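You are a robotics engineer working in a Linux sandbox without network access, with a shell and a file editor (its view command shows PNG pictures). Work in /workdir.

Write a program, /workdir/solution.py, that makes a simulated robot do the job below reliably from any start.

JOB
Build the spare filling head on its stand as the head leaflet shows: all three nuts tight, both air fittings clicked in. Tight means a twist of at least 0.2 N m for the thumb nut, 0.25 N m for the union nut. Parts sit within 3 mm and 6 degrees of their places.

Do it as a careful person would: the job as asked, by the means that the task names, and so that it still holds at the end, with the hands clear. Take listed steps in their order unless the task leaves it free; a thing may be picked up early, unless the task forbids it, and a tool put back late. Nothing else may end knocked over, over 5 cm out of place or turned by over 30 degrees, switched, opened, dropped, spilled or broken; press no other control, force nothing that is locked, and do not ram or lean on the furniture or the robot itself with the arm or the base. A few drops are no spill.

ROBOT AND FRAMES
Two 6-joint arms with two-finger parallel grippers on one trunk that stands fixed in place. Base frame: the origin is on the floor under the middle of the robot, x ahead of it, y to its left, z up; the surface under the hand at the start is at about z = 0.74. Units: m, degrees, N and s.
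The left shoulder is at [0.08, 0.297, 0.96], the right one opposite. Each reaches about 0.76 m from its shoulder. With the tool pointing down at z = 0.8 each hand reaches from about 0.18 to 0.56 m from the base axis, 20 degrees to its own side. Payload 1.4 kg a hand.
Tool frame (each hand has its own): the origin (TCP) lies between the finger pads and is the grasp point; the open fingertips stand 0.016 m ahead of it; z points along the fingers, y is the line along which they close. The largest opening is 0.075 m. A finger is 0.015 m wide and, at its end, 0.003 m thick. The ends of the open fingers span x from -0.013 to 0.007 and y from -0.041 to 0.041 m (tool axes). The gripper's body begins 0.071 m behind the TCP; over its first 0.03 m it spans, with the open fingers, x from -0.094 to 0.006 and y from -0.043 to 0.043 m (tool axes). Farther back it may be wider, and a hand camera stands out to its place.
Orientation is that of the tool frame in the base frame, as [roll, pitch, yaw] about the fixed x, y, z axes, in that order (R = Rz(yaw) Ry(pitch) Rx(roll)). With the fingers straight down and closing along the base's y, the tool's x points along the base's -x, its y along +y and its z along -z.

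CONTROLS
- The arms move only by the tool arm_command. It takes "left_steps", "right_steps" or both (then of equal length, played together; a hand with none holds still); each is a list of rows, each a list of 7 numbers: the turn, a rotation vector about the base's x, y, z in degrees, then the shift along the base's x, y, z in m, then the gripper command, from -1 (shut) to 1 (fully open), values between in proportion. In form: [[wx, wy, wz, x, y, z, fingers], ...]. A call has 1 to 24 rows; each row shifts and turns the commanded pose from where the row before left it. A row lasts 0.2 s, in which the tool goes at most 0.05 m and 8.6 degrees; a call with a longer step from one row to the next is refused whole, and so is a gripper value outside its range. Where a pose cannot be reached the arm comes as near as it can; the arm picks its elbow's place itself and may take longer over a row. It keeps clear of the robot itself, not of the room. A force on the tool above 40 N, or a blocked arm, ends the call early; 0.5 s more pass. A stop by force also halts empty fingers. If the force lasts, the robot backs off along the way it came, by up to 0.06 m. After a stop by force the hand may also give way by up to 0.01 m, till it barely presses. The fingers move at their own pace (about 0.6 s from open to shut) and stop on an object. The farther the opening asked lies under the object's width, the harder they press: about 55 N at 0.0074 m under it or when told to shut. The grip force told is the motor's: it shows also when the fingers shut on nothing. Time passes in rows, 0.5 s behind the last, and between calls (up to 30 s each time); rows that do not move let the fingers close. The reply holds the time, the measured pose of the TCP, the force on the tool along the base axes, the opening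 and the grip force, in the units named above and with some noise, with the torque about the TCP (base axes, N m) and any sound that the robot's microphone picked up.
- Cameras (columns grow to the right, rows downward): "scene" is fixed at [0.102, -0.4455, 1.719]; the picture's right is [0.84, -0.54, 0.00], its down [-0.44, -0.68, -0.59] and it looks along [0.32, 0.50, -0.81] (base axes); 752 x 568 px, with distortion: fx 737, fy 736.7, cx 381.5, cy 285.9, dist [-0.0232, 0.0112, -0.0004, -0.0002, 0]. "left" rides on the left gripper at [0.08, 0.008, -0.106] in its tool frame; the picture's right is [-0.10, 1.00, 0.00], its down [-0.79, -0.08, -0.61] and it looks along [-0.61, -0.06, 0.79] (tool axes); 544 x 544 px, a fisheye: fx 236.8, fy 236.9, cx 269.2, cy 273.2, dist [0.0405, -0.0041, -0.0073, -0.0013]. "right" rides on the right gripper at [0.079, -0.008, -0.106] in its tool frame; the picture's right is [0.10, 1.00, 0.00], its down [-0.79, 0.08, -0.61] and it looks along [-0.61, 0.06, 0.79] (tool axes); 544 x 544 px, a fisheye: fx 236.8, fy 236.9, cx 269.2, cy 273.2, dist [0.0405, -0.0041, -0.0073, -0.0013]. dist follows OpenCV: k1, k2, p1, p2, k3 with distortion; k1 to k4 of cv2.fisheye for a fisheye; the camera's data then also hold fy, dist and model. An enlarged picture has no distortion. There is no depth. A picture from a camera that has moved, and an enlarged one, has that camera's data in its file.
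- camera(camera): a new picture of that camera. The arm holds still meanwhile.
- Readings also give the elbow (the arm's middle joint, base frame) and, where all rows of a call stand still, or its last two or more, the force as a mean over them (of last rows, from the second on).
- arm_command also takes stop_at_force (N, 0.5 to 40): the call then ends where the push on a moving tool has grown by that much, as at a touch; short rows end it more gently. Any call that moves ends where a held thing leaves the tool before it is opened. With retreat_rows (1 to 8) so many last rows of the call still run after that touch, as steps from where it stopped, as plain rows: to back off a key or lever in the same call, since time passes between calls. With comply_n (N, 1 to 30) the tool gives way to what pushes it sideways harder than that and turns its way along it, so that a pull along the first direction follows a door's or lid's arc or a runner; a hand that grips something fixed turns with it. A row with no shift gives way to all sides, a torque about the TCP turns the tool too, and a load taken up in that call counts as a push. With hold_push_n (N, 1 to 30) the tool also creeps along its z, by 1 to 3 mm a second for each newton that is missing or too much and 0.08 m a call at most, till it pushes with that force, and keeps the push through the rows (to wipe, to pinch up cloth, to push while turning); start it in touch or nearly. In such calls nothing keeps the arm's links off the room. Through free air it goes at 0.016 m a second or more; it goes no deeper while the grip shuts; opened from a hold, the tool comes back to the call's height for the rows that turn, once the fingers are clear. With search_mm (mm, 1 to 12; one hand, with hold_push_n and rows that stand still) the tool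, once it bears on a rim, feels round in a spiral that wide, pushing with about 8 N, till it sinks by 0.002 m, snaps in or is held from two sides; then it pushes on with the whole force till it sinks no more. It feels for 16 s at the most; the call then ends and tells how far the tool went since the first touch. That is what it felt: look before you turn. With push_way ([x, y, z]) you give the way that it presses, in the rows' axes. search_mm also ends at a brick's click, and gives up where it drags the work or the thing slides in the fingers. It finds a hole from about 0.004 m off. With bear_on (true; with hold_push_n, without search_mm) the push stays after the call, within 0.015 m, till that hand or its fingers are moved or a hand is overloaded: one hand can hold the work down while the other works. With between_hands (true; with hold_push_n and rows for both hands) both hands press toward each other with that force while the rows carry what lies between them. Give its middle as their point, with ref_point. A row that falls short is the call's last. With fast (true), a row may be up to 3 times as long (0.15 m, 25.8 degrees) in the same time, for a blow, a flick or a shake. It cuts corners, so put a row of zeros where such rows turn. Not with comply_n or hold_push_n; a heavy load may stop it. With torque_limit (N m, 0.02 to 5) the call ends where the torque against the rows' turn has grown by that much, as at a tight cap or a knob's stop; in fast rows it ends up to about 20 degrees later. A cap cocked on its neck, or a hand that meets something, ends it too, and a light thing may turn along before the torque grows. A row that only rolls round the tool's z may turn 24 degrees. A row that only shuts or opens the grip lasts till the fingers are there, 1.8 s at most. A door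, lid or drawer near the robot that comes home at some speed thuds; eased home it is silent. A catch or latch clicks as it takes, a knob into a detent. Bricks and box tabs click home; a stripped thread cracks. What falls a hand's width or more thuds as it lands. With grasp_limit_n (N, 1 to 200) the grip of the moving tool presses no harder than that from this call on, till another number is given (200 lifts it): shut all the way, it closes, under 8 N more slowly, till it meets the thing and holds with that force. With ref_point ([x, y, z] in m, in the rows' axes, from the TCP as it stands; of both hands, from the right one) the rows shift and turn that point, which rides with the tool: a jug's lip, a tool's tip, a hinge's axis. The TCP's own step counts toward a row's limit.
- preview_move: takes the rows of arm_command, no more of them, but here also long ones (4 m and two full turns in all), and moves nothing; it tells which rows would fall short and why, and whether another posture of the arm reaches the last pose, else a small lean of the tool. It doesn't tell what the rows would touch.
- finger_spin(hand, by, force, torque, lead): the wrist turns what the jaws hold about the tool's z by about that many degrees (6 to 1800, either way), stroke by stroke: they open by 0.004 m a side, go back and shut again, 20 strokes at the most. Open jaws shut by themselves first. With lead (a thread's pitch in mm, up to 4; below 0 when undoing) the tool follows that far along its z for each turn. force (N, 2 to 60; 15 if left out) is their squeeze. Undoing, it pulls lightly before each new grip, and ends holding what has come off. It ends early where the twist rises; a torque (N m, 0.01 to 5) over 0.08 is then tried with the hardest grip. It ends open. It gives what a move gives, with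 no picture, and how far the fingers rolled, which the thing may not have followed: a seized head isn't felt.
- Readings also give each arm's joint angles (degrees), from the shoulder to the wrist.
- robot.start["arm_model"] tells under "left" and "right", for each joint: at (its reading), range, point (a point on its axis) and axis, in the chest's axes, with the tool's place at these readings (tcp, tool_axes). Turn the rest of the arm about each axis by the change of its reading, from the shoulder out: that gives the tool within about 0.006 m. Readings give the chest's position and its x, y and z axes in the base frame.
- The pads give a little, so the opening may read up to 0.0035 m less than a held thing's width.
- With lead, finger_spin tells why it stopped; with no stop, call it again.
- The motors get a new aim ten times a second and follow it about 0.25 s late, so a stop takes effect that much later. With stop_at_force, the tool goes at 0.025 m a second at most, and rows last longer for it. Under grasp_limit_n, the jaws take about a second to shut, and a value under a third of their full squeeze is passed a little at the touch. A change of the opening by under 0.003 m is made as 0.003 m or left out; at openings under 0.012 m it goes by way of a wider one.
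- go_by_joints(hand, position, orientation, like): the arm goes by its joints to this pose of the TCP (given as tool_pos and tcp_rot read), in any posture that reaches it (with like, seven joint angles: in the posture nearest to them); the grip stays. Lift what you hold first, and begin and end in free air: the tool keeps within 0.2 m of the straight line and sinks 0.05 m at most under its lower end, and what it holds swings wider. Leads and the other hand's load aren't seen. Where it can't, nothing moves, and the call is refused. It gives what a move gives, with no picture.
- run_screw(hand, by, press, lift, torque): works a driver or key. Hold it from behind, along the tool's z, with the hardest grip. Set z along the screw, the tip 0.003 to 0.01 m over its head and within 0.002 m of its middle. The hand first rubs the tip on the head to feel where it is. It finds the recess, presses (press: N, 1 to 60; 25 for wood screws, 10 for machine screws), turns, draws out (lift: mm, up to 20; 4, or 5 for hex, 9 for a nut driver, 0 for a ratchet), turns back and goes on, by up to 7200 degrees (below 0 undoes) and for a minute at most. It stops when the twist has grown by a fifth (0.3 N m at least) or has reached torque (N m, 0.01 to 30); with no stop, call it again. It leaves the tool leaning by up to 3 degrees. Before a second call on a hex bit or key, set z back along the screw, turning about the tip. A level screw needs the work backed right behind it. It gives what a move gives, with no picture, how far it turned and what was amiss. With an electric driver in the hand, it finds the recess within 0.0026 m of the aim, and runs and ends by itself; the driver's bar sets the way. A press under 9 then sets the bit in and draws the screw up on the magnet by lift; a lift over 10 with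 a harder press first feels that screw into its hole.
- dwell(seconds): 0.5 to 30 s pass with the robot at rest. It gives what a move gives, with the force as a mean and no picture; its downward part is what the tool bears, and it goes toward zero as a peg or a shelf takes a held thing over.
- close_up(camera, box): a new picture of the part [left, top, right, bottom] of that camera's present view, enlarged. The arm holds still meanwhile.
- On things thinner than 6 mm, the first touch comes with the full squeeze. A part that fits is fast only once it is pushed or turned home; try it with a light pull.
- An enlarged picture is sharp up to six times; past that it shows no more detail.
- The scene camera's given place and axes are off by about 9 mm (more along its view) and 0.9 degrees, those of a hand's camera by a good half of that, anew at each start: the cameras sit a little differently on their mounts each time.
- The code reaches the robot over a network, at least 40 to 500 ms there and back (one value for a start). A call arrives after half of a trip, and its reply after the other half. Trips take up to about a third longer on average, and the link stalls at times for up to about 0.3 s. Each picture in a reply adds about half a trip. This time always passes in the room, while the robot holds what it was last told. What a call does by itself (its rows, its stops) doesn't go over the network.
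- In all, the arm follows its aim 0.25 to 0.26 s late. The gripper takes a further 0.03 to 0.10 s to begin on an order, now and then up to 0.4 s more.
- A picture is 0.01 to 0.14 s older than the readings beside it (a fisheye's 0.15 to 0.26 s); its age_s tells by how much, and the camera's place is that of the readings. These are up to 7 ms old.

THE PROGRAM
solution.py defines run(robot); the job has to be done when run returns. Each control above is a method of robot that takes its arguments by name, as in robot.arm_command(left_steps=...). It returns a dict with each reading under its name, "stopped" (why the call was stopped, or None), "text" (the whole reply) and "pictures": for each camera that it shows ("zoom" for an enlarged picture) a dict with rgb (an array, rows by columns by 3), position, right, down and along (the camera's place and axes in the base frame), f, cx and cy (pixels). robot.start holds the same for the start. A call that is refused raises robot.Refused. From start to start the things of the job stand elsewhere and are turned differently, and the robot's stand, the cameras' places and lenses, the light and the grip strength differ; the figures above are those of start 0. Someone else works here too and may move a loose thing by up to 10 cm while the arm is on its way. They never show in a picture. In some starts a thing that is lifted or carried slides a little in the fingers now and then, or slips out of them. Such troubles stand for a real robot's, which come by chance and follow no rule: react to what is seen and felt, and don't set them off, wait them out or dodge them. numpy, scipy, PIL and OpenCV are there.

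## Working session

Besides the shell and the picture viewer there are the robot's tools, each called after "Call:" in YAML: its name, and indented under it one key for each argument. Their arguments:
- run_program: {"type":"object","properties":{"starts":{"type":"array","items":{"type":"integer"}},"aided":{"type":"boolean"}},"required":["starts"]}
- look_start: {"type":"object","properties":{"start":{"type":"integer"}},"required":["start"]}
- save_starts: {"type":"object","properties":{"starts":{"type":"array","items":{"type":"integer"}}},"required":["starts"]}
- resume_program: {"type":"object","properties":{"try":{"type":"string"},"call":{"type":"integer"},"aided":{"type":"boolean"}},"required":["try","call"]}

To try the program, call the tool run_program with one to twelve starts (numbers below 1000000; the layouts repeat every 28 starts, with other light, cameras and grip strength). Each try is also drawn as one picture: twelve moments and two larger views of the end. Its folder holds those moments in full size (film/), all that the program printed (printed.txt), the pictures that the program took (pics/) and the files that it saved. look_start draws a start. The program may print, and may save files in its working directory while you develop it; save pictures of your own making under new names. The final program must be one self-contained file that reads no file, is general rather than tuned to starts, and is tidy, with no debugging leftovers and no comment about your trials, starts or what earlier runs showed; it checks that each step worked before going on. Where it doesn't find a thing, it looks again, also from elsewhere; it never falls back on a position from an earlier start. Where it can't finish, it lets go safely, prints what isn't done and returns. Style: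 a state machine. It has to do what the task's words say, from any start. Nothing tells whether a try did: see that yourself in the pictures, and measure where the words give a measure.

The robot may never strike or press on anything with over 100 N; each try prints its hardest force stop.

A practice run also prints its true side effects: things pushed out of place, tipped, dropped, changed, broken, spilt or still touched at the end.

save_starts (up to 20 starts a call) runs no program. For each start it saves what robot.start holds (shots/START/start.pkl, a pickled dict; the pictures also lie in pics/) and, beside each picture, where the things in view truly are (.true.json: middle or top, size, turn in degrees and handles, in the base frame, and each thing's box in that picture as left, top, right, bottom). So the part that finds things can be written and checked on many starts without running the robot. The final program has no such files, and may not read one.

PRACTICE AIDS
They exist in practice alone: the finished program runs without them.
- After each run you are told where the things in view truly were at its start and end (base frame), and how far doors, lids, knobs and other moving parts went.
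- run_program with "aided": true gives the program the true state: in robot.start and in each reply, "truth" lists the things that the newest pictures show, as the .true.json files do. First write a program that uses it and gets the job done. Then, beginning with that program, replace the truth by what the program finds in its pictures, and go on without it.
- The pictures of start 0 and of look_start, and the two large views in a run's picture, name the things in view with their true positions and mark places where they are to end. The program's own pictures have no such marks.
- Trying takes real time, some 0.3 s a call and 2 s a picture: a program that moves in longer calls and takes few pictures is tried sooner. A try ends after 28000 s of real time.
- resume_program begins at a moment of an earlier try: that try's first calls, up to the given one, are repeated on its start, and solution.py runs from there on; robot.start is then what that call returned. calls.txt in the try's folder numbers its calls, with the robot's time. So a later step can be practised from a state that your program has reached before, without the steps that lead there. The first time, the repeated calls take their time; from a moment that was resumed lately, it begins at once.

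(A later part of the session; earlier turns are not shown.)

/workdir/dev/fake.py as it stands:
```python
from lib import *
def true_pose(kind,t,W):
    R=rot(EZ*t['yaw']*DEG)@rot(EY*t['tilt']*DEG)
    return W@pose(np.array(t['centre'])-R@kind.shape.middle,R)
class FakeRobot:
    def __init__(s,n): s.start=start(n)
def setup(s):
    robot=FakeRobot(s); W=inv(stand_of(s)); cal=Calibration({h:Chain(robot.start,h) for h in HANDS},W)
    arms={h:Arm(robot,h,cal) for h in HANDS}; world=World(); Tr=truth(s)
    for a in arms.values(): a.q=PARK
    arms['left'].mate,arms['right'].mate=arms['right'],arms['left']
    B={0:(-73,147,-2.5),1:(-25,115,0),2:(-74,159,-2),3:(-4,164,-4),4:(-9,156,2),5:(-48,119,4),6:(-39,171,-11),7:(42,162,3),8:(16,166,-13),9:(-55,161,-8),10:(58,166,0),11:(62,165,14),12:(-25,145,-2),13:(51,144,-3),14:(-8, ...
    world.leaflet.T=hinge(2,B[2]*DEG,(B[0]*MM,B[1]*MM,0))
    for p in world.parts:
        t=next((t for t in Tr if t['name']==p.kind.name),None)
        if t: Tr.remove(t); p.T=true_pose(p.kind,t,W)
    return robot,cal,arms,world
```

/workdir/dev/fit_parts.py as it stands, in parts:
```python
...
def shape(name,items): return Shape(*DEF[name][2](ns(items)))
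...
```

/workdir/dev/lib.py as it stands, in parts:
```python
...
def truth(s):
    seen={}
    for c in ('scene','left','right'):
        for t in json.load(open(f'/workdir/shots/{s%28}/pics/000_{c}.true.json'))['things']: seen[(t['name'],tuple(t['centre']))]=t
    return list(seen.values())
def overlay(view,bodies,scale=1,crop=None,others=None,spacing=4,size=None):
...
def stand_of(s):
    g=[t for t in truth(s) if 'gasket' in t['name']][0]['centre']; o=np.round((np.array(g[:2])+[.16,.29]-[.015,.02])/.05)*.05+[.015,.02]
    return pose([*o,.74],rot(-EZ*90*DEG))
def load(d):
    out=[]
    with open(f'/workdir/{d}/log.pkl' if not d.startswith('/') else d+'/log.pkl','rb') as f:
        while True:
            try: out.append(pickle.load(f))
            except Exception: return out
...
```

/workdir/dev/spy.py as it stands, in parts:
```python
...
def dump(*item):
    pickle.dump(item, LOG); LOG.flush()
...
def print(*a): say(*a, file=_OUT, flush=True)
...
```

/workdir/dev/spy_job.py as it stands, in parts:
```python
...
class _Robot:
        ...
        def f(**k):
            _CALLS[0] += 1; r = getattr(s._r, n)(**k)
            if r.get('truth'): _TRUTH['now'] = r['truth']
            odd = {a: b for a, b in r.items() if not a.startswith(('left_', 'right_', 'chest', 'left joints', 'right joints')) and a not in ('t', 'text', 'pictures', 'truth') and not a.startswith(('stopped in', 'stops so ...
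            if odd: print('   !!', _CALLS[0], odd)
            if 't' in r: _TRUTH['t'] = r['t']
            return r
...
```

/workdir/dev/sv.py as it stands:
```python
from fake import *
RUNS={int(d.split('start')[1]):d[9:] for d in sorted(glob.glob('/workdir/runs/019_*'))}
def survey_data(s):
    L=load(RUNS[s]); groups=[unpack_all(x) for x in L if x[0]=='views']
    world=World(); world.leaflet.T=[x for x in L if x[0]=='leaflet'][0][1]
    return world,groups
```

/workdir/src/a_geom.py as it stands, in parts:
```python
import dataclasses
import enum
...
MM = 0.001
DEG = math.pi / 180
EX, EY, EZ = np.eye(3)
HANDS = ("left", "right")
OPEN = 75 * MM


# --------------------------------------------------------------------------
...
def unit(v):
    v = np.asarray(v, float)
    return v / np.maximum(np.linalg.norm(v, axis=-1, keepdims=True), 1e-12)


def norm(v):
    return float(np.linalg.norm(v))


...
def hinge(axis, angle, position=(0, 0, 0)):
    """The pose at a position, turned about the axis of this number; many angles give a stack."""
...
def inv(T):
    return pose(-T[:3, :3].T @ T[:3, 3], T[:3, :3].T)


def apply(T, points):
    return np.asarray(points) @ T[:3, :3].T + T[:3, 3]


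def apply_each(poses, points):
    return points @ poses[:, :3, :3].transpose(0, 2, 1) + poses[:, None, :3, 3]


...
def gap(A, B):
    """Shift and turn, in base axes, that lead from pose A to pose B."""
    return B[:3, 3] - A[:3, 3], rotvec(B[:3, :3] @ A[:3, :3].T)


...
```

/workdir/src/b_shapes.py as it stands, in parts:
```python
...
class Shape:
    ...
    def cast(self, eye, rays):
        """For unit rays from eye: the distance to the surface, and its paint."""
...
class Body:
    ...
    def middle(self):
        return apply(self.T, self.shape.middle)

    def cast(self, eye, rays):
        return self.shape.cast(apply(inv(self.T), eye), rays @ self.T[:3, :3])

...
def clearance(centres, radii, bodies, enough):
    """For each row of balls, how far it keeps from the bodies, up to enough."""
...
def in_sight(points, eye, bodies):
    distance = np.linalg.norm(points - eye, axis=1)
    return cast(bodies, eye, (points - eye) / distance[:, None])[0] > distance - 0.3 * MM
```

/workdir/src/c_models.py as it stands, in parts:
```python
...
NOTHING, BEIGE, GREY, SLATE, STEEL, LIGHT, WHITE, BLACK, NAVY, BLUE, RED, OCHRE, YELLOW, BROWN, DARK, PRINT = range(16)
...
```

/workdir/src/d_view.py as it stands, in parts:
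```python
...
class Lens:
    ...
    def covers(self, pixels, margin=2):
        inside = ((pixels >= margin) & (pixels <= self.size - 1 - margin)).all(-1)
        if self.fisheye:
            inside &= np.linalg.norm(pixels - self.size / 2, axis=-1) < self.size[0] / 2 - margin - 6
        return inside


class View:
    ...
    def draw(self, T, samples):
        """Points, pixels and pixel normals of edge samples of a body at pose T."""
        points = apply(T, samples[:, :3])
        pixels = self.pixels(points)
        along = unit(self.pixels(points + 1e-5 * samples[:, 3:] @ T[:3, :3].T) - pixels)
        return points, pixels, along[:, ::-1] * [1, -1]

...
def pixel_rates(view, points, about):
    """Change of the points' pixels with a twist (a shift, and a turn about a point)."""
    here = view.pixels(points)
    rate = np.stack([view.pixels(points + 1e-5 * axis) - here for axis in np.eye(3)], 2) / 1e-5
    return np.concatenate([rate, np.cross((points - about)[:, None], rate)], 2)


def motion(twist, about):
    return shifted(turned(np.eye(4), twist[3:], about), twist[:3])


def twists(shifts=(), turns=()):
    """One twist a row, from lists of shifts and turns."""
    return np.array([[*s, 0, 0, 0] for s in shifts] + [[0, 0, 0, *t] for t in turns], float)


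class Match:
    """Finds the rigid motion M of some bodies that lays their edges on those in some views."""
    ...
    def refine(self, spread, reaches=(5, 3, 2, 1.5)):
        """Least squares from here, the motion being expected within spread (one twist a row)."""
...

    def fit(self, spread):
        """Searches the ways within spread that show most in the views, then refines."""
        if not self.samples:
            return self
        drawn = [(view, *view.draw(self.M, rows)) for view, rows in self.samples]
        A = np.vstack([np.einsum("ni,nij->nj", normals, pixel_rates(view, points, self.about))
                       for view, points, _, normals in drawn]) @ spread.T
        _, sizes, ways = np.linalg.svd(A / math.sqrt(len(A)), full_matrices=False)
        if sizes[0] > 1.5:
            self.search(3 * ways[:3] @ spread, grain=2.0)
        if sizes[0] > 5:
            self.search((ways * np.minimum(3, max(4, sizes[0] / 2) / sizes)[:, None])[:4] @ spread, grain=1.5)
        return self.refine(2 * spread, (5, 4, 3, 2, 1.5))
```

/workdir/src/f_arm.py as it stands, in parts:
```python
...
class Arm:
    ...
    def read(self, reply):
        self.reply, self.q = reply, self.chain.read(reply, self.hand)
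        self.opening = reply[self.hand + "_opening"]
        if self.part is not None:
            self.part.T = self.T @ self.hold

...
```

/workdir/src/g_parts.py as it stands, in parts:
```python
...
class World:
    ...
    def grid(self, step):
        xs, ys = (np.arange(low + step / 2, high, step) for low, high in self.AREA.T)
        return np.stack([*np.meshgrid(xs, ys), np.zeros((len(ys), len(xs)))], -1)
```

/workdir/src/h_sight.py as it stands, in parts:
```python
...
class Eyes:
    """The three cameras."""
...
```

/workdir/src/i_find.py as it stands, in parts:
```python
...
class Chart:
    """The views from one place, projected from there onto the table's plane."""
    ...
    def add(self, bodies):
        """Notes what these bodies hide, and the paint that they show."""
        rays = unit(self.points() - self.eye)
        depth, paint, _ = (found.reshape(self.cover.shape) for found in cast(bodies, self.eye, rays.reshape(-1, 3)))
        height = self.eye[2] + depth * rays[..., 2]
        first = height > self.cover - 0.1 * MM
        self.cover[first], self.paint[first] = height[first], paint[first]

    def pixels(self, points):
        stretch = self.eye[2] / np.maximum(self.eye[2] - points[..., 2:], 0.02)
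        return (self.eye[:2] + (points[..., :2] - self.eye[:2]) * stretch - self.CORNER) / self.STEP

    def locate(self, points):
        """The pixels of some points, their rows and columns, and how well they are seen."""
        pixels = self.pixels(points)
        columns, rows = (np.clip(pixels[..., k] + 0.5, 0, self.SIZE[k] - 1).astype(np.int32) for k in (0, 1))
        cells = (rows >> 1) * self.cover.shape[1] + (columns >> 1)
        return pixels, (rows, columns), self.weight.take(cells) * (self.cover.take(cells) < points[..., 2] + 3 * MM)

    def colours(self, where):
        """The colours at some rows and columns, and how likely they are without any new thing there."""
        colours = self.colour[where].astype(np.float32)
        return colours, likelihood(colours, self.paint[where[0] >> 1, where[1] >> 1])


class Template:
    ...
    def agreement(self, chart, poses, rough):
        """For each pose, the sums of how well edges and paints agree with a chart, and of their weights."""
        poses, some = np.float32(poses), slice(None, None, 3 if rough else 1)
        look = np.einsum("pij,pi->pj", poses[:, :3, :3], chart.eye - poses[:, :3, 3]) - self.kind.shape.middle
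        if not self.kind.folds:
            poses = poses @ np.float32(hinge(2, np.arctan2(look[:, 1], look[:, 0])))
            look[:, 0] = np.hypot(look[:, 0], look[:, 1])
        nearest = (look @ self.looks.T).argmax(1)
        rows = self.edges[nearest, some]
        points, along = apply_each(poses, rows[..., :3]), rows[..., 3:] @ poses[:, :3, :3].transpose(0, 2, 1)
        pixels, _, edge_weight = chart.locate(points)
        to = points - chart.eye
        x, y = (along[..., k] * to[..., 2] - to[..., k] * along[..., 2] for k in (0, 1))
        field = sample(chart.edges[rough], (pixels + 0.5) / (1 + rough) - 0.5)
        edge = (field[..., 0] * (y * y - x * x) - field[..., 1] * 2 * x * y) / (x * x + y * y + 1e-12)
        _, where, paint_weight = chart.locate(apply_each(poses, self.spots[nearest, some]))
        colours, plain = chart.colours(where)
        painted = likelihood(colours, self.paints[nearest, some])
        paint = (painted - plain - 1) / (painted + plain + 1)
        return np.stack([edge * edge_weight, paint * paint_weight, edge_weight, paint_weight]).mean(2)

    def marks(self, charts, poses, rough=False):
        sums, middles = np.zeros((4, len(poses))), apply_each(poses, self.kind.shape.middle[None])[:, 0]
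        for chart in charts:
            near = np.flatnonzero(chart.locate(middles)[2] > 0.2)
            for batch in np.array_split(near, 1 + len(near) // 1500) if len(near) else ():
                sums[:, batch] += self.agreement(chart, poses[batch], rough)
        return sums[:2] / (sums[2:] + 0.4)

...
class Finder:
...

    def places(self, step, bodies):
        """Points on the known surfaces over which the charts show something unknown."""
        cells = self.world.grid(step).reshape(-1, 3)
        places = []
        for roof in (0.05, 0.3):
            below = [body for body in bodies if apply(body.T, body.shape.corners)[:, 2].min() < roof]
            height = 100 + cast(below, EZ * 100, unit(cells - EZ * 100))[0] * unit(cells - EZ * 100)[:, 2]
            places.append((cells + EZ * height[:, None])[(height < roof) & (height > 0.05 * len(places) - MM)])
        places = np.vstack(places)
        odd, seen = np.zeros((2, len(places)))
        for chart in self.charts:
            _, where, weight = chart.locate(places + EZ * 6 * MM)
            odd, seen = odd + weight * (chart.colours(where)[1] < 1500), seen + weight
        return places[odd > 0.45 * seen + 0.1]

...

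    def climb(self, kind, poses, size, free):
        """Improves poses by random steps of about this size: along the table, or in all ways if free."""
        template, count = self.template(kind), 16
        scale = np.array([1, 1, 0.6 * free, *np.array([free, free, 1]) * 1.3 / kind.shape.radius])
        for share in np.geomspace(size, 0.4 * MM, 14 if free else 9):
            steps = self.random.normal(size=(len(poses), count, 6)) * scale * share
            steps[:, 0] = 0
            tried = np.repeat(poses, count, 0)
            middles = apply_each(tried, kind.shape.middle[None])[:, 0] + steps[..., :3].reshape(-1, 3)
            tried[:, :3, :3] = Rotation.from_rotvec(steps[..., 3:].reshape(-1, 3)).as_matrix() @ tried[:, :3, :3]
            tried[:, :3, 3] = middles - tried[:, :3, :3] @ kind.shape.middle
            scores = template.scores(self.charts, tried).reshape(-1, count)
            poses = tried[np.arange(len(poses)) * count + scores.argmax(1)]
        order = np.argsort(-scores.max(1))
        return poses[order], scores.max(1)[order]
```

View /workdir/dev/p.png

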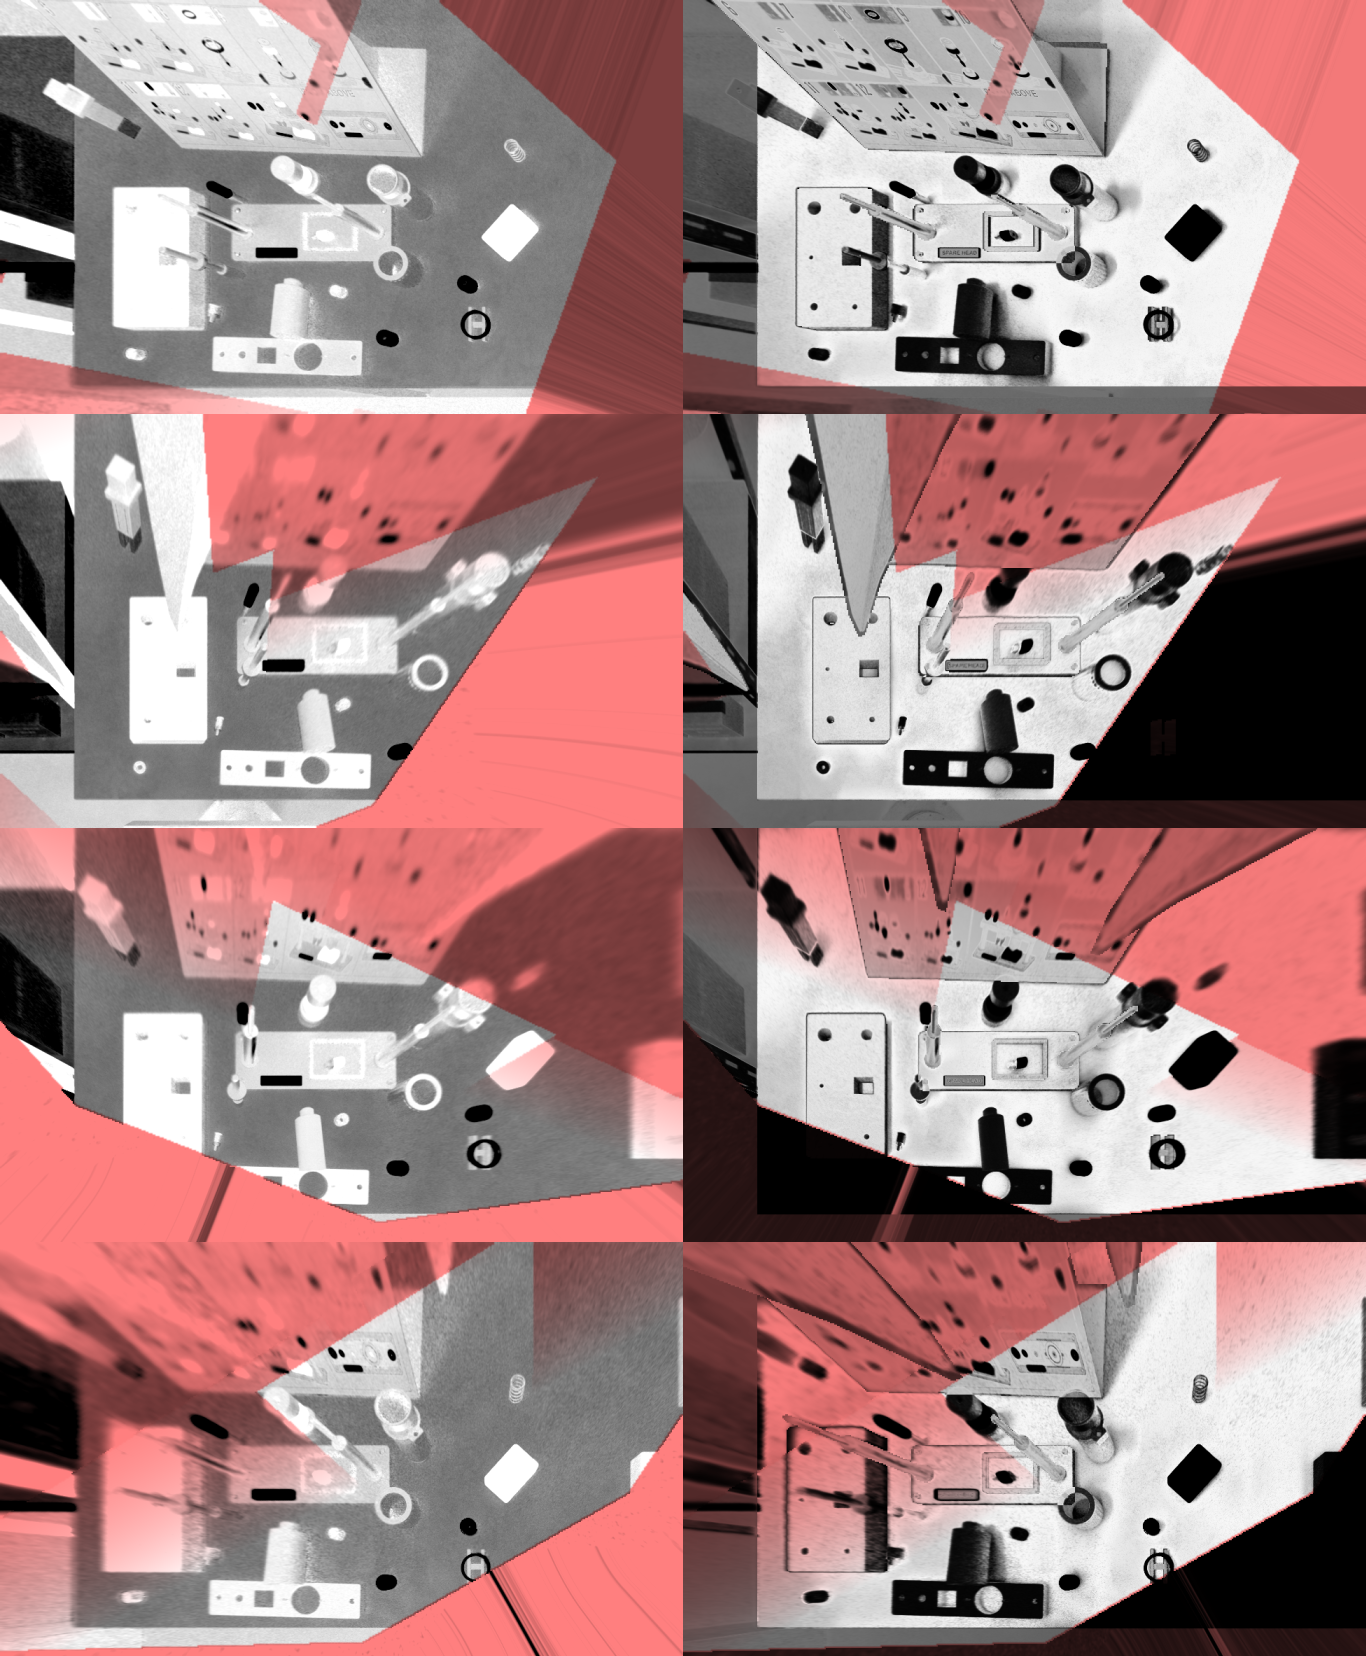

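```bash
cd /workdir && python - <<'EOF'
p='src/i_find.py'; s=open(p).read()
old=s[s.index("    def places(self"):s.index("    def climb(self")]
new='''    def levels(self, cells):
        """Heights of the known surfaces over some cells: under the carrier plate's level, and on it."""
        eye = EZ * 100
        rays = unit(cells - eye)
        for floor, roof in ((-MM, 0.05), (0.095, 0.105)):
            bodies = [body for body in self.world.bodies() if body is not self.world.leaflet and body.middle[2] < roof]
            height = eye[2] + cast(bodies, eye, rays.reshape(-1, 3))[0].reshape(rays.shape[:-1]) * rays[..., 2]
            yield np.where((floor < height) & (height < roof), height, -1)

    def places(self, step, top, around):
        """Points on the known surfaces near which the charts show something unknown at this height."""
        cells, places = self.world.grid(step), []
        for height in self.levels(cells):
            points, odd, seen = cells + EZ * height[..., None], 0, 0
            for chart in self.charts:
                _, where, weight = chart.locate(points + EZ * top)
                odd, seen = odd + weight * (chart.colours(where)[1] < 300), seen + weight
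            near = ndimage.maximum_filter(odd > 0.5 * seen + 0.1, 1 + 2 * int(around / step))
            places.append(points[near & (height > -1)])
        return np.vstack(places)

    def seeds(self, kind, rest):
        """The most promising poses of a kind of part that rests in this way, from a coarse grid."""
        step, upright = max(3 * MM, kind.shape.radius / 16), abs(rest[2, 2]) > 0.99
        size = np.ptp(apply(rest, kind.points), axis=0)
        places, poses, scores = self.places(step, 0.85 * size[2], size[:2].min() / (2 if upright else 4)), [], []
        period = 360 / (kind.folds or 360) if upright else 360
        for turn in np.arange(0, period, 15 if kind.shape.radius < 50 * MM else 10):
            tried = np.tile(hinge(2, turn * DEG) @ rest, (len(places), 1, 1))
            tried[:, :3, 3] += places
            score = self.template(kind).scores(self.charts, tried, True)
            best = np.argsort(-score)[:60]
            poses, scores = poses + list(tried[best]), scores + list(score[best])
        poses, scores, chosen = np.reshape(poses, (-1, 4, 4)), np.array(scores), []
        ends = apply_each(poses, kind.shape.corners[[0, -1]] * ([1, 1, 1] if kind.folds else EZ))
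        while len(chosen) < 20 and np.isfinite(scores).any():
            chosen.append(scores.argmax())
            scores[np.linalg.norm(ends - ends[chosen[-1]], axis=2).max(1) < 2.5 * step] = -np.inf
        return poses[chosen]

'''
s=s.replace(old,new)
s=s.replace('''        paint = (painted - plain - 1) / (painted + plain + 1)
''','''        paint = (painted - plain - 1) / (painted + plain + 1)
        paint = np.where(self.paints[nearest, some] == STEEL, np.minimum(0.35 + paint / 2, painted / 100), paint)
''')
s+='''
    def best(self, kind, rests):
        """The pose of a kind of part that agrees best with the charts, and its score."""
        seeds = np.concatenate([self.seeds(kind, rest) for rest in rests])
        if not len(seeds):
            return None, 0
        poses, scores = self.climb(kind, seeds, max(2.5 * MM, kind.shape.radius / 14), False)
        leaning, gains = self.climb(kind, poses[:8], 2.5 * MM, True)
        options = sorted(zip([*poses, *leaning], [*scores, *gains - 0.06]), key=lambda option: -option[1])
        for T, score in options:
            points = apply(T, kind.points)
            if clearance(points[None], np.zeros(len(points)), self.world.bodies(), MM)[0] > -3 * MM:
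                return T, score
        return None, 0

    def accept(self, part, T):
        part.T = T
        for chart in self.charts:
            chart.add([part])

    def search(self):
        """Places the missing parts that the charts show: the plain cases first, for they explain much."""
        for rests, enough in ((slice(1), 0.5), (slice(1), 0.45), (slice(None), 0.45), (slice(None), 0.33)):
            for part in sorted(self.world.parts, key=lambda part: -part.shape.radius):
                if part.T is None:
                    T, score = self.best(part.kind, part.kind.rests[rests])
                    if score > enough:
                        self.accept(part, T)
'''
open(p,'w').write(s)
EOF
cat > dev/det0.py <<'EOF'
from paints import *
F=Finder(None); os.makedirs('dev/found',exist_ok=True)
ob=Finder.best; H={}
def best(self,kind,rests):
    t0=time.time(); r=ob(self,kind,rests); H.setdefault(kind.name,[]).append((r,self.template(kind).marks(self.charts,r[0][None])[:,0] if r[0] is not None else (0,0),time.time()-t0)); return r
Finder.best=best
for s in map(int,sys.argv[1:]):
    world,groups=survey_data(s); F.world=world; B=world.bodies(); H.clear(); t0=time.time()
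    F.charts=[Chart(g,B) for g in groups]; F.search()
    Tr=truth(s); W=inv(stand_of(s)); out=[]
    for kind in dict.fromkeys(p.kind for p in world.parts):
        C=[apply(W,t['centre']) for t in Tr if t['name']==kind.name]; o=kind.name.split()[-1 if 'fit' not in kind.name and 'nut' not in kind.name else 0]
        for (T,sc),m,dt in H[kind.name]:
            d=min([norm(apply(T,kind.shape.middle)-c) for c in C] or [-.001])/MM if T is not None else 999
            o+=' %d'%(sc*100)+('(%d,%d,d%d)'%(m[0]*100,m[1]*100,d) if d>2.5 or d<0 or sc<0.55 else '')
        out.append(o)
    print(s,'%.0fs'%(time.time()-t0),'|'.join(out),'MISSING' if any(p.T is None for p in world.parts) else '',flush=True)
    pickle.dump([p.T for p in world.parts],open(f'dev/found/{s}.pkl','wb'))
EOF
cat > dev/par.sh <<'EOF'
#!/bin/bash
# usage: par.sh script args...  (splits args over two processes)
export OMP_NUM_THREADS=1 OPENBLAS_NUM_THREADS=1
s=$1; shift; a=(); b=(); i=0; for x in "$@"; do if ((i++%2)); then b+=($x); else a+=($x); fi; done
python $s ${a[@]} > /tmp/pa.txt 2>&1 & python $s ${b[@]} > /tmp/pb.txt 2>&1; wait; cat /tmp/pa.txt /tmp/pb.txt
EOF
chmod +x dev/par.sh; echo "cv2.setNumThreads(1)" >> dev/lib.py; dev/par.sh dev/det0.py 12 7 1 2
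```

```text
12 131s buffer 84 84|dish 84|plate 78|thumb 84 78|body 54(32,55,d1)|liner 41(14,84,d585) 42(13,85,d588) 80|stem 45(28,43,d0) 45(28,43,d0)|gasket 80|spring 51(26,63,d1)|cylinder 62|union 57|eye 64|gripper 57|black 37(8,72,d-1) 37(8,72,d-1) 44(20,58,d-1) 44(20,58,d-1)|blue 16(11,27,d172) 15(10,29,d171) 48(33,36,d0) 
1 63s buffer 88 84|dish 89|plate 81|thumb 83 70|body 54(35,47,d0)|liner 81|stem 58|gasket 67(49,59,d5)|spring 58|cylinder 66|union 54(39,36,d1)|eye 65|gripper 65|black 34(12,55,d-1) 28(21,33,d-1) 60(34,64,d-1)|blue 23(25,8,d116) 10(17,-2,d460) 48(31,41,d0) 
7 54s buffer 91 85|dish 87|plate 83|thumb 92 90|body 56|liner 83|stem 48(28,49,d0) 48(28,49,d0)|gasket 87|spring 62|cylinder 73|union 62|eye 67|gripper 64|black 30(11,49,d-1) 27(15,44,d-1) 54(37,40,d-1)|blue 54(44,25,d0) 
2 70s buffer 75 73|dish 81|plate 74|thumb 84 74|body 52(29,55,d0)|liner 77|stem 55|gasket 77|spring 50(24,65,d1)|cylinder 67|union 46(33,31,d0) 46(33,31,d0)|eye 58|gripper 46(39,18,d0) 46(39,17,d0)|black 36(21,52,d-1) 26(9,40,d-1) 47(29,45,d-1)|blue 18(15,7,d10) 18(15,6,d10) 49(34,37,d0) 
```

```bash
cd /workdir && cat > dev/t.py <<'EOF'
from sv import *
s=int(sys.argv[1])
world,groups=survey_data(s); F=Finder(world)
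for p,T in zip(world.parts[:-2],pickle.load(open(f'dev/found/{s}.pkl','rb'))): p.T=T
B=world.bodies()
F.charts=[Chart(g,B) for g in groups]
P=F.places(3*MM,12*MM,3.5*MM); print(len(P))
c=F.charts[0]; im=np.clip(150+c.colour[...,:1].astype(float).repeat(3,2)*120,0,255).astype(np.uint8)
px=np.rint(c.pixels(P*[1,1,0])).astype(int); im[px[:,1],px[:,0]]=(255,0,0);im[px[:,1]+1,px[:,0]]=(255,0,0)
ims=[]
for p,T in zip(world.parts,pickle.load(open(f'dev/found/{s}.pkl','rb'))): p.T=T
for i in (15,16,10,8):
    p=world.parts[i]; vs=[]
    for g in groups:
        ok=[v for v in g if v.lens.covers(v.pixels(p.middle),20) and in_sight(p.middle[None],v.eye,v.screens)[0]]
        size=lambda v: np.ptp(v.pixels(p.middle+unit(np.random.default_rng(0).normal(size=(50,3)))*0.01),axis=0).mean()
        if ok: vs.append(max(ok,key=size))
    for v in sorted(vs,key=size)[::-1][:4]: ims.append(overlay(v,[p],crop=p,size=244,spacing=2,others=[]))
cv2.imwrite('dev/p.png',np.vstack([im[::-1],grid(ims,4)])[...,::-1])
EOF
python dev/t.py 12
```

```text
7852
```

View /workdir/dev/p.png

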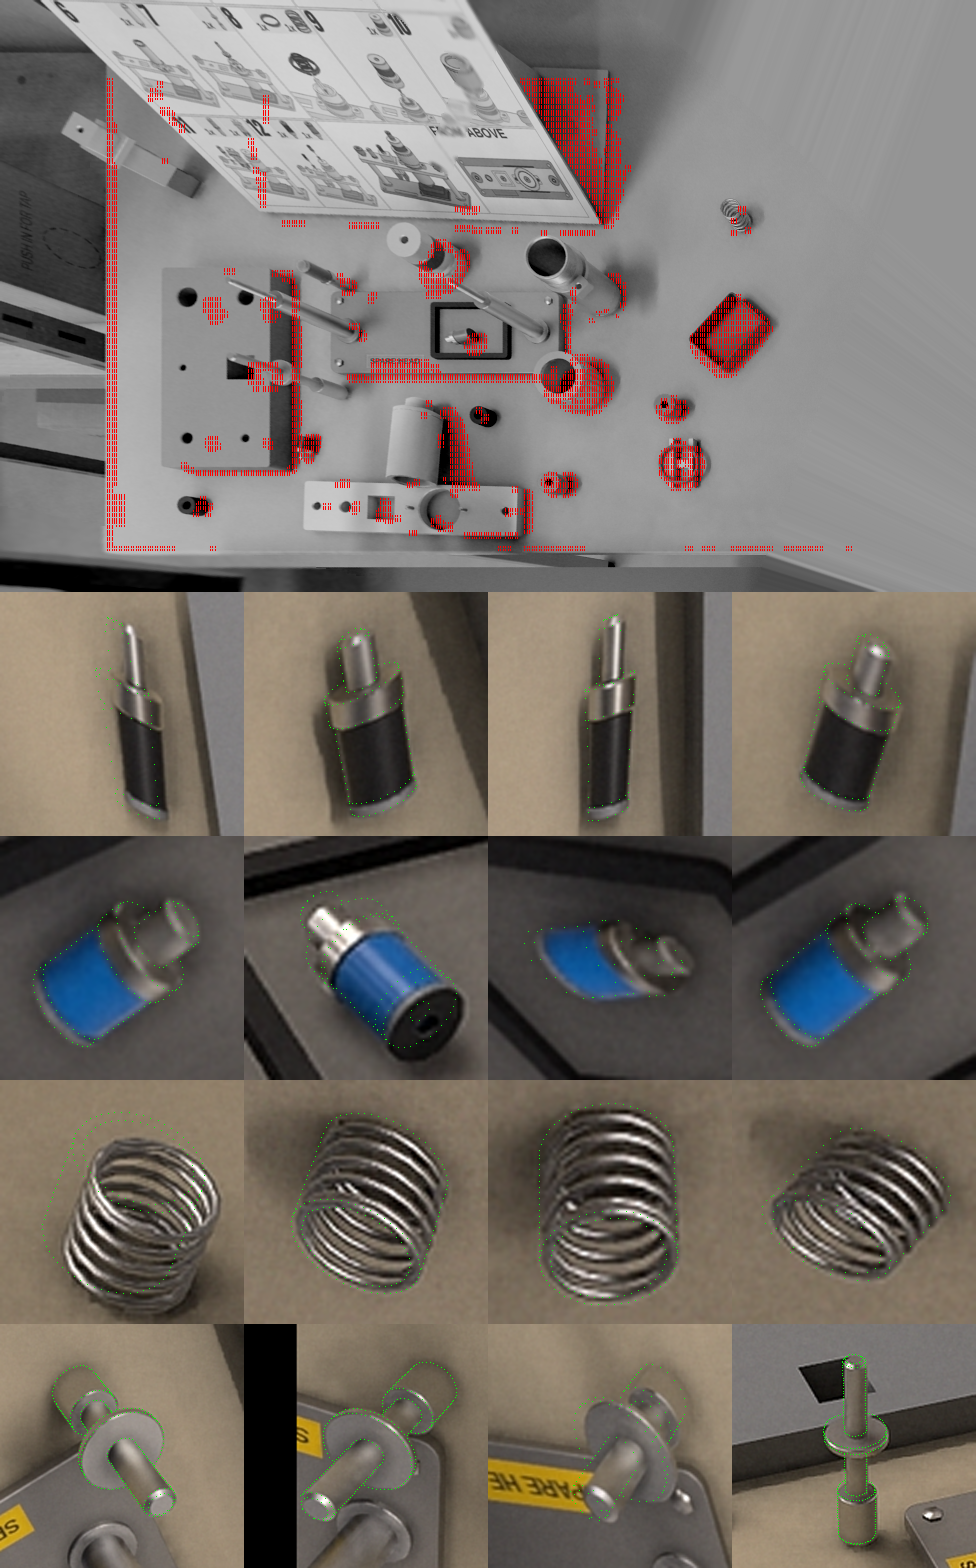

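```bash
cd /workdir && cat > dev/t.py <<'EOF'
from sv import *
for s in (12,7,1):
    world,groups=survey_data(s)
    for p,T in zip(world.parts,pickle.load(open(f'dev/found/{s}.pkl','rb'))): p.T=T
    for v in groups[0]+groups[4][:3]:
        B=[b for b in world.bodies() if b is not world.leaflet]
        m=Match([v],B,world.bodies(),about=v.eye).fit(np.diag([1e-5]*3+[0.2*DEG]*3))
        print(s,v.lens.focus,v.lens.centre,v.lens.size,v.lens.dist[:2],'told',gap(groups[0][0].told,v.told)[1]/DEG if v.camera=='scene' else '','%.2f'%m.support,m.count,(v.T[:3,:3].T@m.twist[3:])*1000)
EOF
python dev/t.py
```

```text
12 [678.7 678.4] [381.5 285.9] [752 568] [-0.02  0.01] told [0. 0. 0.] 0.40 1896 [-1.18  0.02  0.67]
12 [1691.4 1691.4] [313.3 331.9] [752 567] [0. 0.] told [0. 0. 0.] 0.32 3409 [-1.03  0.32  0.88]
12 [1677.5 1677.5] [-132.2  -99.2] [752 567] [0. 0.] told [0. 0. 0.] 0.32 1160 [-3.74  2.51  3.21]
12 [1682.9 1682.9] [ 270.9 -136.9] [752 567] [0. 0.] told [0. 0. 0.] 0.30 1425 [-5.26 -0.32 -6.66]
12 [1678.7 1678.7] [-172.1   32.3] [752 567] [0. 0.] told [0. 0. 0.] 0.35 1385 [-3.16  2.53 -0.01]
12 [1675.1 1675.1] [-171.4 -136.2] [752 567] [0. 0.] told [0. 0. 0.] 0.29 834 [-3.22  2.85  4.5 ]
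12 [1685.9 1685.9] [128.5 621.6] [752 567] [0. 0.] told [0. 0. 0.] 0.40 955 [-0.35  0.64 -1.3 ]
12 [236.8 236.9] [269.2 273.2] [544 544] [ 0.04 -0.  ] told  0.53 1582 [ 1.44 -1.82  0.57]
12 [484.6 484.6] [441.  597.9] [544 544] [0. 0.] told  0.54 1658 [-0.22 -0.2   0.78]
12 [254.6 254.6] [ -2.1 545.7] [544 544] [0. 0.] told  0.57 573 [ 0.1  -0.68  0.94]
7 [626.9 626.7] [381.5 285.9] [752 568] [-0.02  0.01] told [0. 0. 0.] 0.63 1886 [ 0.35 -0.33 -0.3 ]
7 [1561.7 1561.7] [456.  314.4] [752 567] [0. 0.] told [0. 0. 0.] 0.63 2989 [ 0.11  0.26 -2.14]
7 [1551.6 1551.6] [ 63.9 -94.5] [752 567] [0. 0.] told [0. 0. 0.] 0.46 889 [ 0.29 -0.03 -0.97]
7 [1554.3 1554.3] [ 388.2 -136.9] [752 567] [0. 0.] told [0. 0. 0.] 0.46 1151 [ 0.42 -0.54 -2.75]
7 [1548.4 1548.4] [-171.9   -5. ] [752 567] [0. 0.] told [0. 0. 0.] 0.48 766 [0.96 0.33 2.06]
7 [1558.2 1558.2] [280.7 604. ] [752 567] [0. 0.] told [0. 0. 0.] 0.69 1250 [ 0.14  0.35 -2.44]
7 [236.8 236.9] [269.2 273.2] [544 544] [ 0.04 -0.  ] told  0.57 1468 [ 1.77 -1.62  0.18]
7 [501.6 501.6] [436.7 589. ] [544 544] [0. 0.] told  0.63 1271 [-0.13  0.04 -0.09]
7 [256.6 256.6] [ -6.5 550.2] [544 544] [0. 0.] told  0.56 562 [ 0.48 -0.79  1.1 ]
1 [635.7 635.5] [381.5 285.9] [752 568] [-0.02  0.01] told [0. 0. 0.] 0.57 1816 [ 0.02 -0.23  1.08]
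1 [1584.2 1584.2] [476.  331.9] [752 567] [0. 0.] told [0. 0. 0.] 0.57 2535 [ 0.02  0.01 -0.2 ]
1 [1571.7 1571.7] [861.6 -77.1] [752 567] [0. 0.] told [0. 0. 0.] 0.61 1249 [-0.16  0.04  0.8 ]
1 [1576.3 1576.3] [ 438.3 -136.9] [752 567] [0. 0.] told [0. 0. 0.] 0.58 1406 [-0.06 -0.18  0.72]
1 [1572.3 1572.3] [951.1  92.1] [752 567] [0. 0.] told [0. 0. 0.] 0.58 1051 [-0.14  0.05  0.9 ]
1 [236.8 236.9] [269.2 273.2] [544 544] [ 0.04 -0.  ] told  0.59 1519 [ 1.39 -1.36  0.23]
1 [419.3 419.3] [497.  608.4] [544 544] [0. 0.] told  0.59 1365 [-0.28 -0.87  1.04]
1 [251.4 251.4] [  4.7 539. ] [544 544] [0. 0.] told  0.66 589 [ 0.01 -0.49  0.9 ]
```

```bash
cd /workdir && for d in runs/019_*; do echo -n "${d#*start}: "; grep "^l " $d/dev.txt | sed -E 's/\/[0-9]+ [0-9.]+mm [0-9.]+°//g; s/ 0\././g'; done
cat > dev/t.py <<'EOF'
from sv import *
rng=np.random.default_rng(1)
for s in map(int,sys.argv[1:]):
    world,groups=survey_data(s); v=groups[0][0]
    base=inv(hinge(2,-90*DEG,(0.52,0.12,0.74))); v.T=base@v.told
    match = Match([v], world.bench, spacing=3).search(twists([EX * 0.25, EY * 0.12]), 2)
    v.T=inv(match.M)@v.T; t0=time.time(); R=[]
    for k in range(16):
        M=motion(rng.normal(size=6)@Eyes.SCENE_SPREAD*(k>0),np.zeros(3)); T0=v.T; v.T=inv(M)@T0
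        m=Match([v],world.bench,spacing=3).fit(Eyes.SCENE_SPREAD/(1+(k>0))); v.T=inv(m.M)@v.T
        m=Match([v],world.bench,spacing=3).refine(Eyes.SCENE_SPREAD*2)
        R.append((m.support,(inv(m.M)@v.T)[:3,3])); v.T=T0
    e=(inv(stand_of(s))@v.told)[:3,3]
    print(s,np.array([r[0] for r in R]),(max(R,key=lambda r:r[0])[1]-e)/MM,'%.1f'%(time.time()-t0))
EOF
dev/par.sh dev/t.py 1 2 3 4 5 7 9 11 12 15 16 18
```

```text
1: l.62|l.65|l.59|l.56|l.52|r.58|r.57|r.53|r.51|r.53|s.59|l.59|l.62|l.61|l.63|r.59|r.54|r.38|r.46
11: l.62|l.62|l.64|l.62|l.57|r.35|r.56|r.59|r.50|r.48|s.66|l.67|l.61|l.59|l.62|r.55|r.46|r.47|r.42
12: l.61|l.63|l.60|l.59|l.52|r.66|r.66|r.77|r.61|r.64|s.41|l.38|l.65|l.62|l.58|r.55|r.62|r.48|r.58
15: l.56|l.66|l.60|l.58|l.56|r.64|r.65|r.72|r.57|r.62|s.62|l.59|l.64|l.55|l.56|r.62|r.61|r.31|r(NO).29
16: l.61|l.55|l.54|l.55|l.50|r.56|r.55|r.62|r.47|r.50|s.58|l.62|l.58|l.51|l.55|r.56|r.53|r(NO).25|r.44
18: l.53|l.54|l.54|l.52|l.50|r.59|r.60|r.66|r.58|r.60|s.60|l.35|l(NO).27|l.57|l.55|r.62|r.64|r(NO).27|r(NO).27
2: l.56|l.63|l.55|l.59|l.51|r.64|r.63|r.70|r.52|r.60|s.45|l.62|l.63|l.56|l.57|r.61|r.57|r.35|r(NO).28
3: l.63|l.66|l.60|l.61|l.54|r.66|r.66|r.61|r.63|r.65|s.59|l.40|l.37|l.61|l.59|r.50|r.63|r(NO).14|r(NO).20
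4: l.62|l.61|l.58|l.57|l.56|r.50|r.48|r.43|r.40|r.39|s.61|l.58|l.58|l.58|l.61|l.51|l.47|r.51|r.37
5: l.59|l.61|l.61|l.58|l.53|r.65|r.66|r.71|r.54|r.58|s.63|l.31|l.41|l.57|l.61|r.63|r.61|r.49|r.50
7: l.63|l.65|l.61|l.61|l.55|r.65|r.63|r.70|r.60|r.63|s.62|l.64|l.67|l.61|l.61|r.66|r.67|r(NO).24|r(NO).25
9: l.60|l.60|l.59|l.59|l.54|r.63|r.56|r.64|r.52|r.55|s.64|l.60|l.61|l.57|l.59|r.57|r.54|r(NO).27|r.32
1 [0.56 0.49 0.49 0.56 0.48 0.56 0.56 0.56 0.49 0.49 0.49 0.56 0.56 0.56 0.49 0.56] [  3.98  -0.73 -10.73] 1.1
3 [0.61 0.6  0.61 0.6  0.22 0.44 0.6  0.61 0.6  0.61 0.35 0.54 0.61 0.61 0.51 0.44] [-18.53   3.48   4.94] 0.8
5 [0.55 0.42 0.4  0.56 0.55 0.38 0.55 0.56 0.4  0.38 0.51 0.56 0.56 0.31 0.4  0.55] [-3.66 -9.48 -9.68] 0.8
9 [0.65 0.61 0.65 0.6  0.65 0.65 0.61 0.65 0.28 0.65 0.65 0.65 0.65 0.51 0.61 0.6 ] [-6.66 -5.76 -7.79] 0.9
12 [0.39 0.44 0.35 0.49 0.27 0.41 0.5  0.59 0.58 0.43 0.58 0.46 0.33 0.58 0.38 0.54] [-12.78   0.54  -8.85] 1.0
16 [0.52 0.59 0.5  0.37 0.41 0.59 0.51 0.59 0.32 0.52 0.51 0.59 0.51 0.52 0.51 0.37] [ -2.94 -11.09   0.6 ] 0.8
2 [0.56 0.56 0.56 0.56 0.35 0.55 0.56 0.59 0.56 0.55 0.56 0.56 0.56 0.59 0.55 0.6 ] [ 0.21 -4.05 -3.9 ] 0.7
4 [0.51 0.45 0.2  0.27 0.27 0.19 0.33 0.25 0.35 0.16 0.27 0.4  0.34 0.15 0.29 0.18] [ -2.31   7.86 -38.19] 0.8
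7 [0.62 0.47 0.29 0.63 0.62 0.32 0.51 0.31 0.63 0.62 0.63 0.33 0.39 0.25 0.26 0.63] [6.23 0.85 0.25] 0.9
11 [0.53 0.49 0.54 0.49 0.56 0.53 0.5  0.49 0.37 0.57 0.53 0.53 0.49 0.43 0.49 0.39] [-5.47  6.62  4.47] 0.8
15 [0.58 0.63 0.63 0.63 0.3  0.63 0.63 0.63 0.63 0.63 0.63 0.63 0.58 0.64 0.63 0.63] [-5.78 -2.06 -3.72] 0.7
18 [0.6  0.47 0.52 0.6  0.61 0.58 0.58 0.28 0.61 0.62 0.58 0.62 0.6  0.62 0.6  0.59] [-1.38 -0.53 -8.8 ] 0.8
```

```bash
cd /workdir && python - <<'EOF'
p='src/d_view.py'; s=open(p).read()
old=s[s.index("    def fit(self, spread):"):]
new='''    def fit(self, spread, hops=4):
        """Searches the ways within spread that show most in the views, refines, and hops to better fits nearby."""
        if not self.samples:
            return self
        drawn = [(view, *view.draw(self.M, rows)) for view, rows in self.samples]
        A = np.vstack([np.einsum("ni,nij->nj", normals, pixel_rates(view, points, self.about))
                       for view, points, _, normals in drawn]) @ spread.T
        _, sizes, ways = np.linalg.svd(A / math.sqrt(len(A)), full_matrices=False)
        if sizes[0] > 1.5:
            self.search(3 * ways[:3] @ spread, grain=2.0)
        if sizes[0] > 5:
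            self.search((ways * np.minimum(3, max(4, sizes[0] / 2) / sizes)[:, None])[:4] @ spread, grain=1.5)

        def merit(match):
            return match.support - 0.001 * norm(match.twist @ np.linalg.pinv(spread)) ** 2

        best, idle = self.refine(2 * spread, (5, 4, 3, 2, 1.5)), 0
        while idle < hops and best.support < 0.62:
            other = copy.copy(best)
            stride = np.minimum(1.5, RANDOM.uniform(1.5, 5) / sizes)
            other.twist = best.twist + RANDOM.normal(size=len(sizes)) * stride @ ways @ spread
            other.refine(2 * spread, (12, 8, 5, 3, 2, 1.5))
            idle = 0 if merit(other) > merit(best) + 0.01 else idle + 1
            best = max(best, other, key=merit)
        return best
'''
s=s.replace(old,new)
open(p,'w').write(s)
p='src/a_geom.py'; s=open(p).read()
s=s.replace("import dataclasses","import copy\nimport dataclasses").replace("OPEN = 75 * MM\n","OPEN = 75 * MM\nRANDOM = np.random.default_rng(0)\n")
open(p,'w').write(s)
EOF
cat > dev/t.py <<'EOF'
from sv import *
for s in map(int,sys.argv[1:]):
    world,groups=survey_data(s); v=copy.copy(groups[0][0])
    base=inv(hinge(2,-90*DEG,(0.52,0.12,0.74))); v.T=base@v.told
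    match = Match([v], world.bench, spacing=3).search(twists([EX * 0.25, EY * 0.12]), 2)
    v.T=inv(match.M)@v.T; t0=time.time()
    R=[Match([v],world.bench,spacing=3).fit(Eyes.SCENE_SPREAD*1.5,h).support for h in (0,4,4,12,12,30)]
    o=''
    for g in groups[1:]:
        t1=time.time(); m=Match(g,world.bench,world.bodies(),about=g[0].eye); a=copy.copy(m).refine(np.eye(6)*1e-6).support
        if a<0.52:
            m=m.fit(np.diag([3*MM]*3+[0.6*DEG]*3),6); o+=' %.2f>%.2f(%.0f %.1f %.0fs)'%(a,m.support,norm(m.twist[:3])/MM,norm(m.twist[3:])/DEG,time.time()-t1)
    print(s,np.array(R),o)
EOF
dev/par.sh dev/t.py 1 2 3 4 5 7 9 11 12 15 16 18
```

```text
1 [0.56 0.56 0.56 0.56 0.56 0.56]  0.38>0.51(8 0.3 0s) 0.45>0.57(7 0.3 0s)
3 [0.6  0.6  0.62 0.61 0.62 0.61]  0.40>0.62(5 0.5 0s) 0.35>0.63(6 1.2 0s) 0.49>0.65(5 0.4 0s)
5 [0.55 0.55 0.55 0.55 0.56 0.56]  0.31>0.65(1 0.4 0s) 0.39>0.64(5 0.9 0s) 0.48>0.50(5 0.4 0s) 0.49>0.53(4 0.2 0s)
9 [0.65 0.65 0.65 0.65 0.65 0.65]  0.32>0.48(3 0.2 1s)
12 [0.4  0.58 0.58 0.58 0.59 0.59]  0.38>0.62(3 0.1 0s) 0.48>0.47(0 0.0 1s)
16 [0.56 0.59 0.57 0.59 0.59 0.59]  0.51>0.51(0 0.0 1s) 0.44>0.46(2 0.1 0s)
2 [0.58 0.59 0.59 0.59 0.59 0.59]  0.34>0.50(7 1.0 0s)
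4 [0.48 0.59 0.59 0.58 0.6  0.59]  0.51>0.52(0 0.1 1s) 0.48>0.48(0 0.0 1s) 0.52>0.52(1 0.1 0s) 0.37>0.46(7 0.4 0s)
7 [0.51 0.61 0.62 0.63 0.63 0.63] 
11 [0.5  0.63 0.57 0.63 0.63 0.63]  0.46>0.51(4 0.4 1s) 0.47>0.50(3 0.4 1s) 0.42>0.49(3 0.6 0s)
15 [0.58 0.63 0.63 0.64 0.63 0.63]  0.30>0.58(4 0.6 0s)
18 [0.59 0.6  0.6  0.62 0.62 0.61]  0.33>0.60(4 0.7 1s)
```

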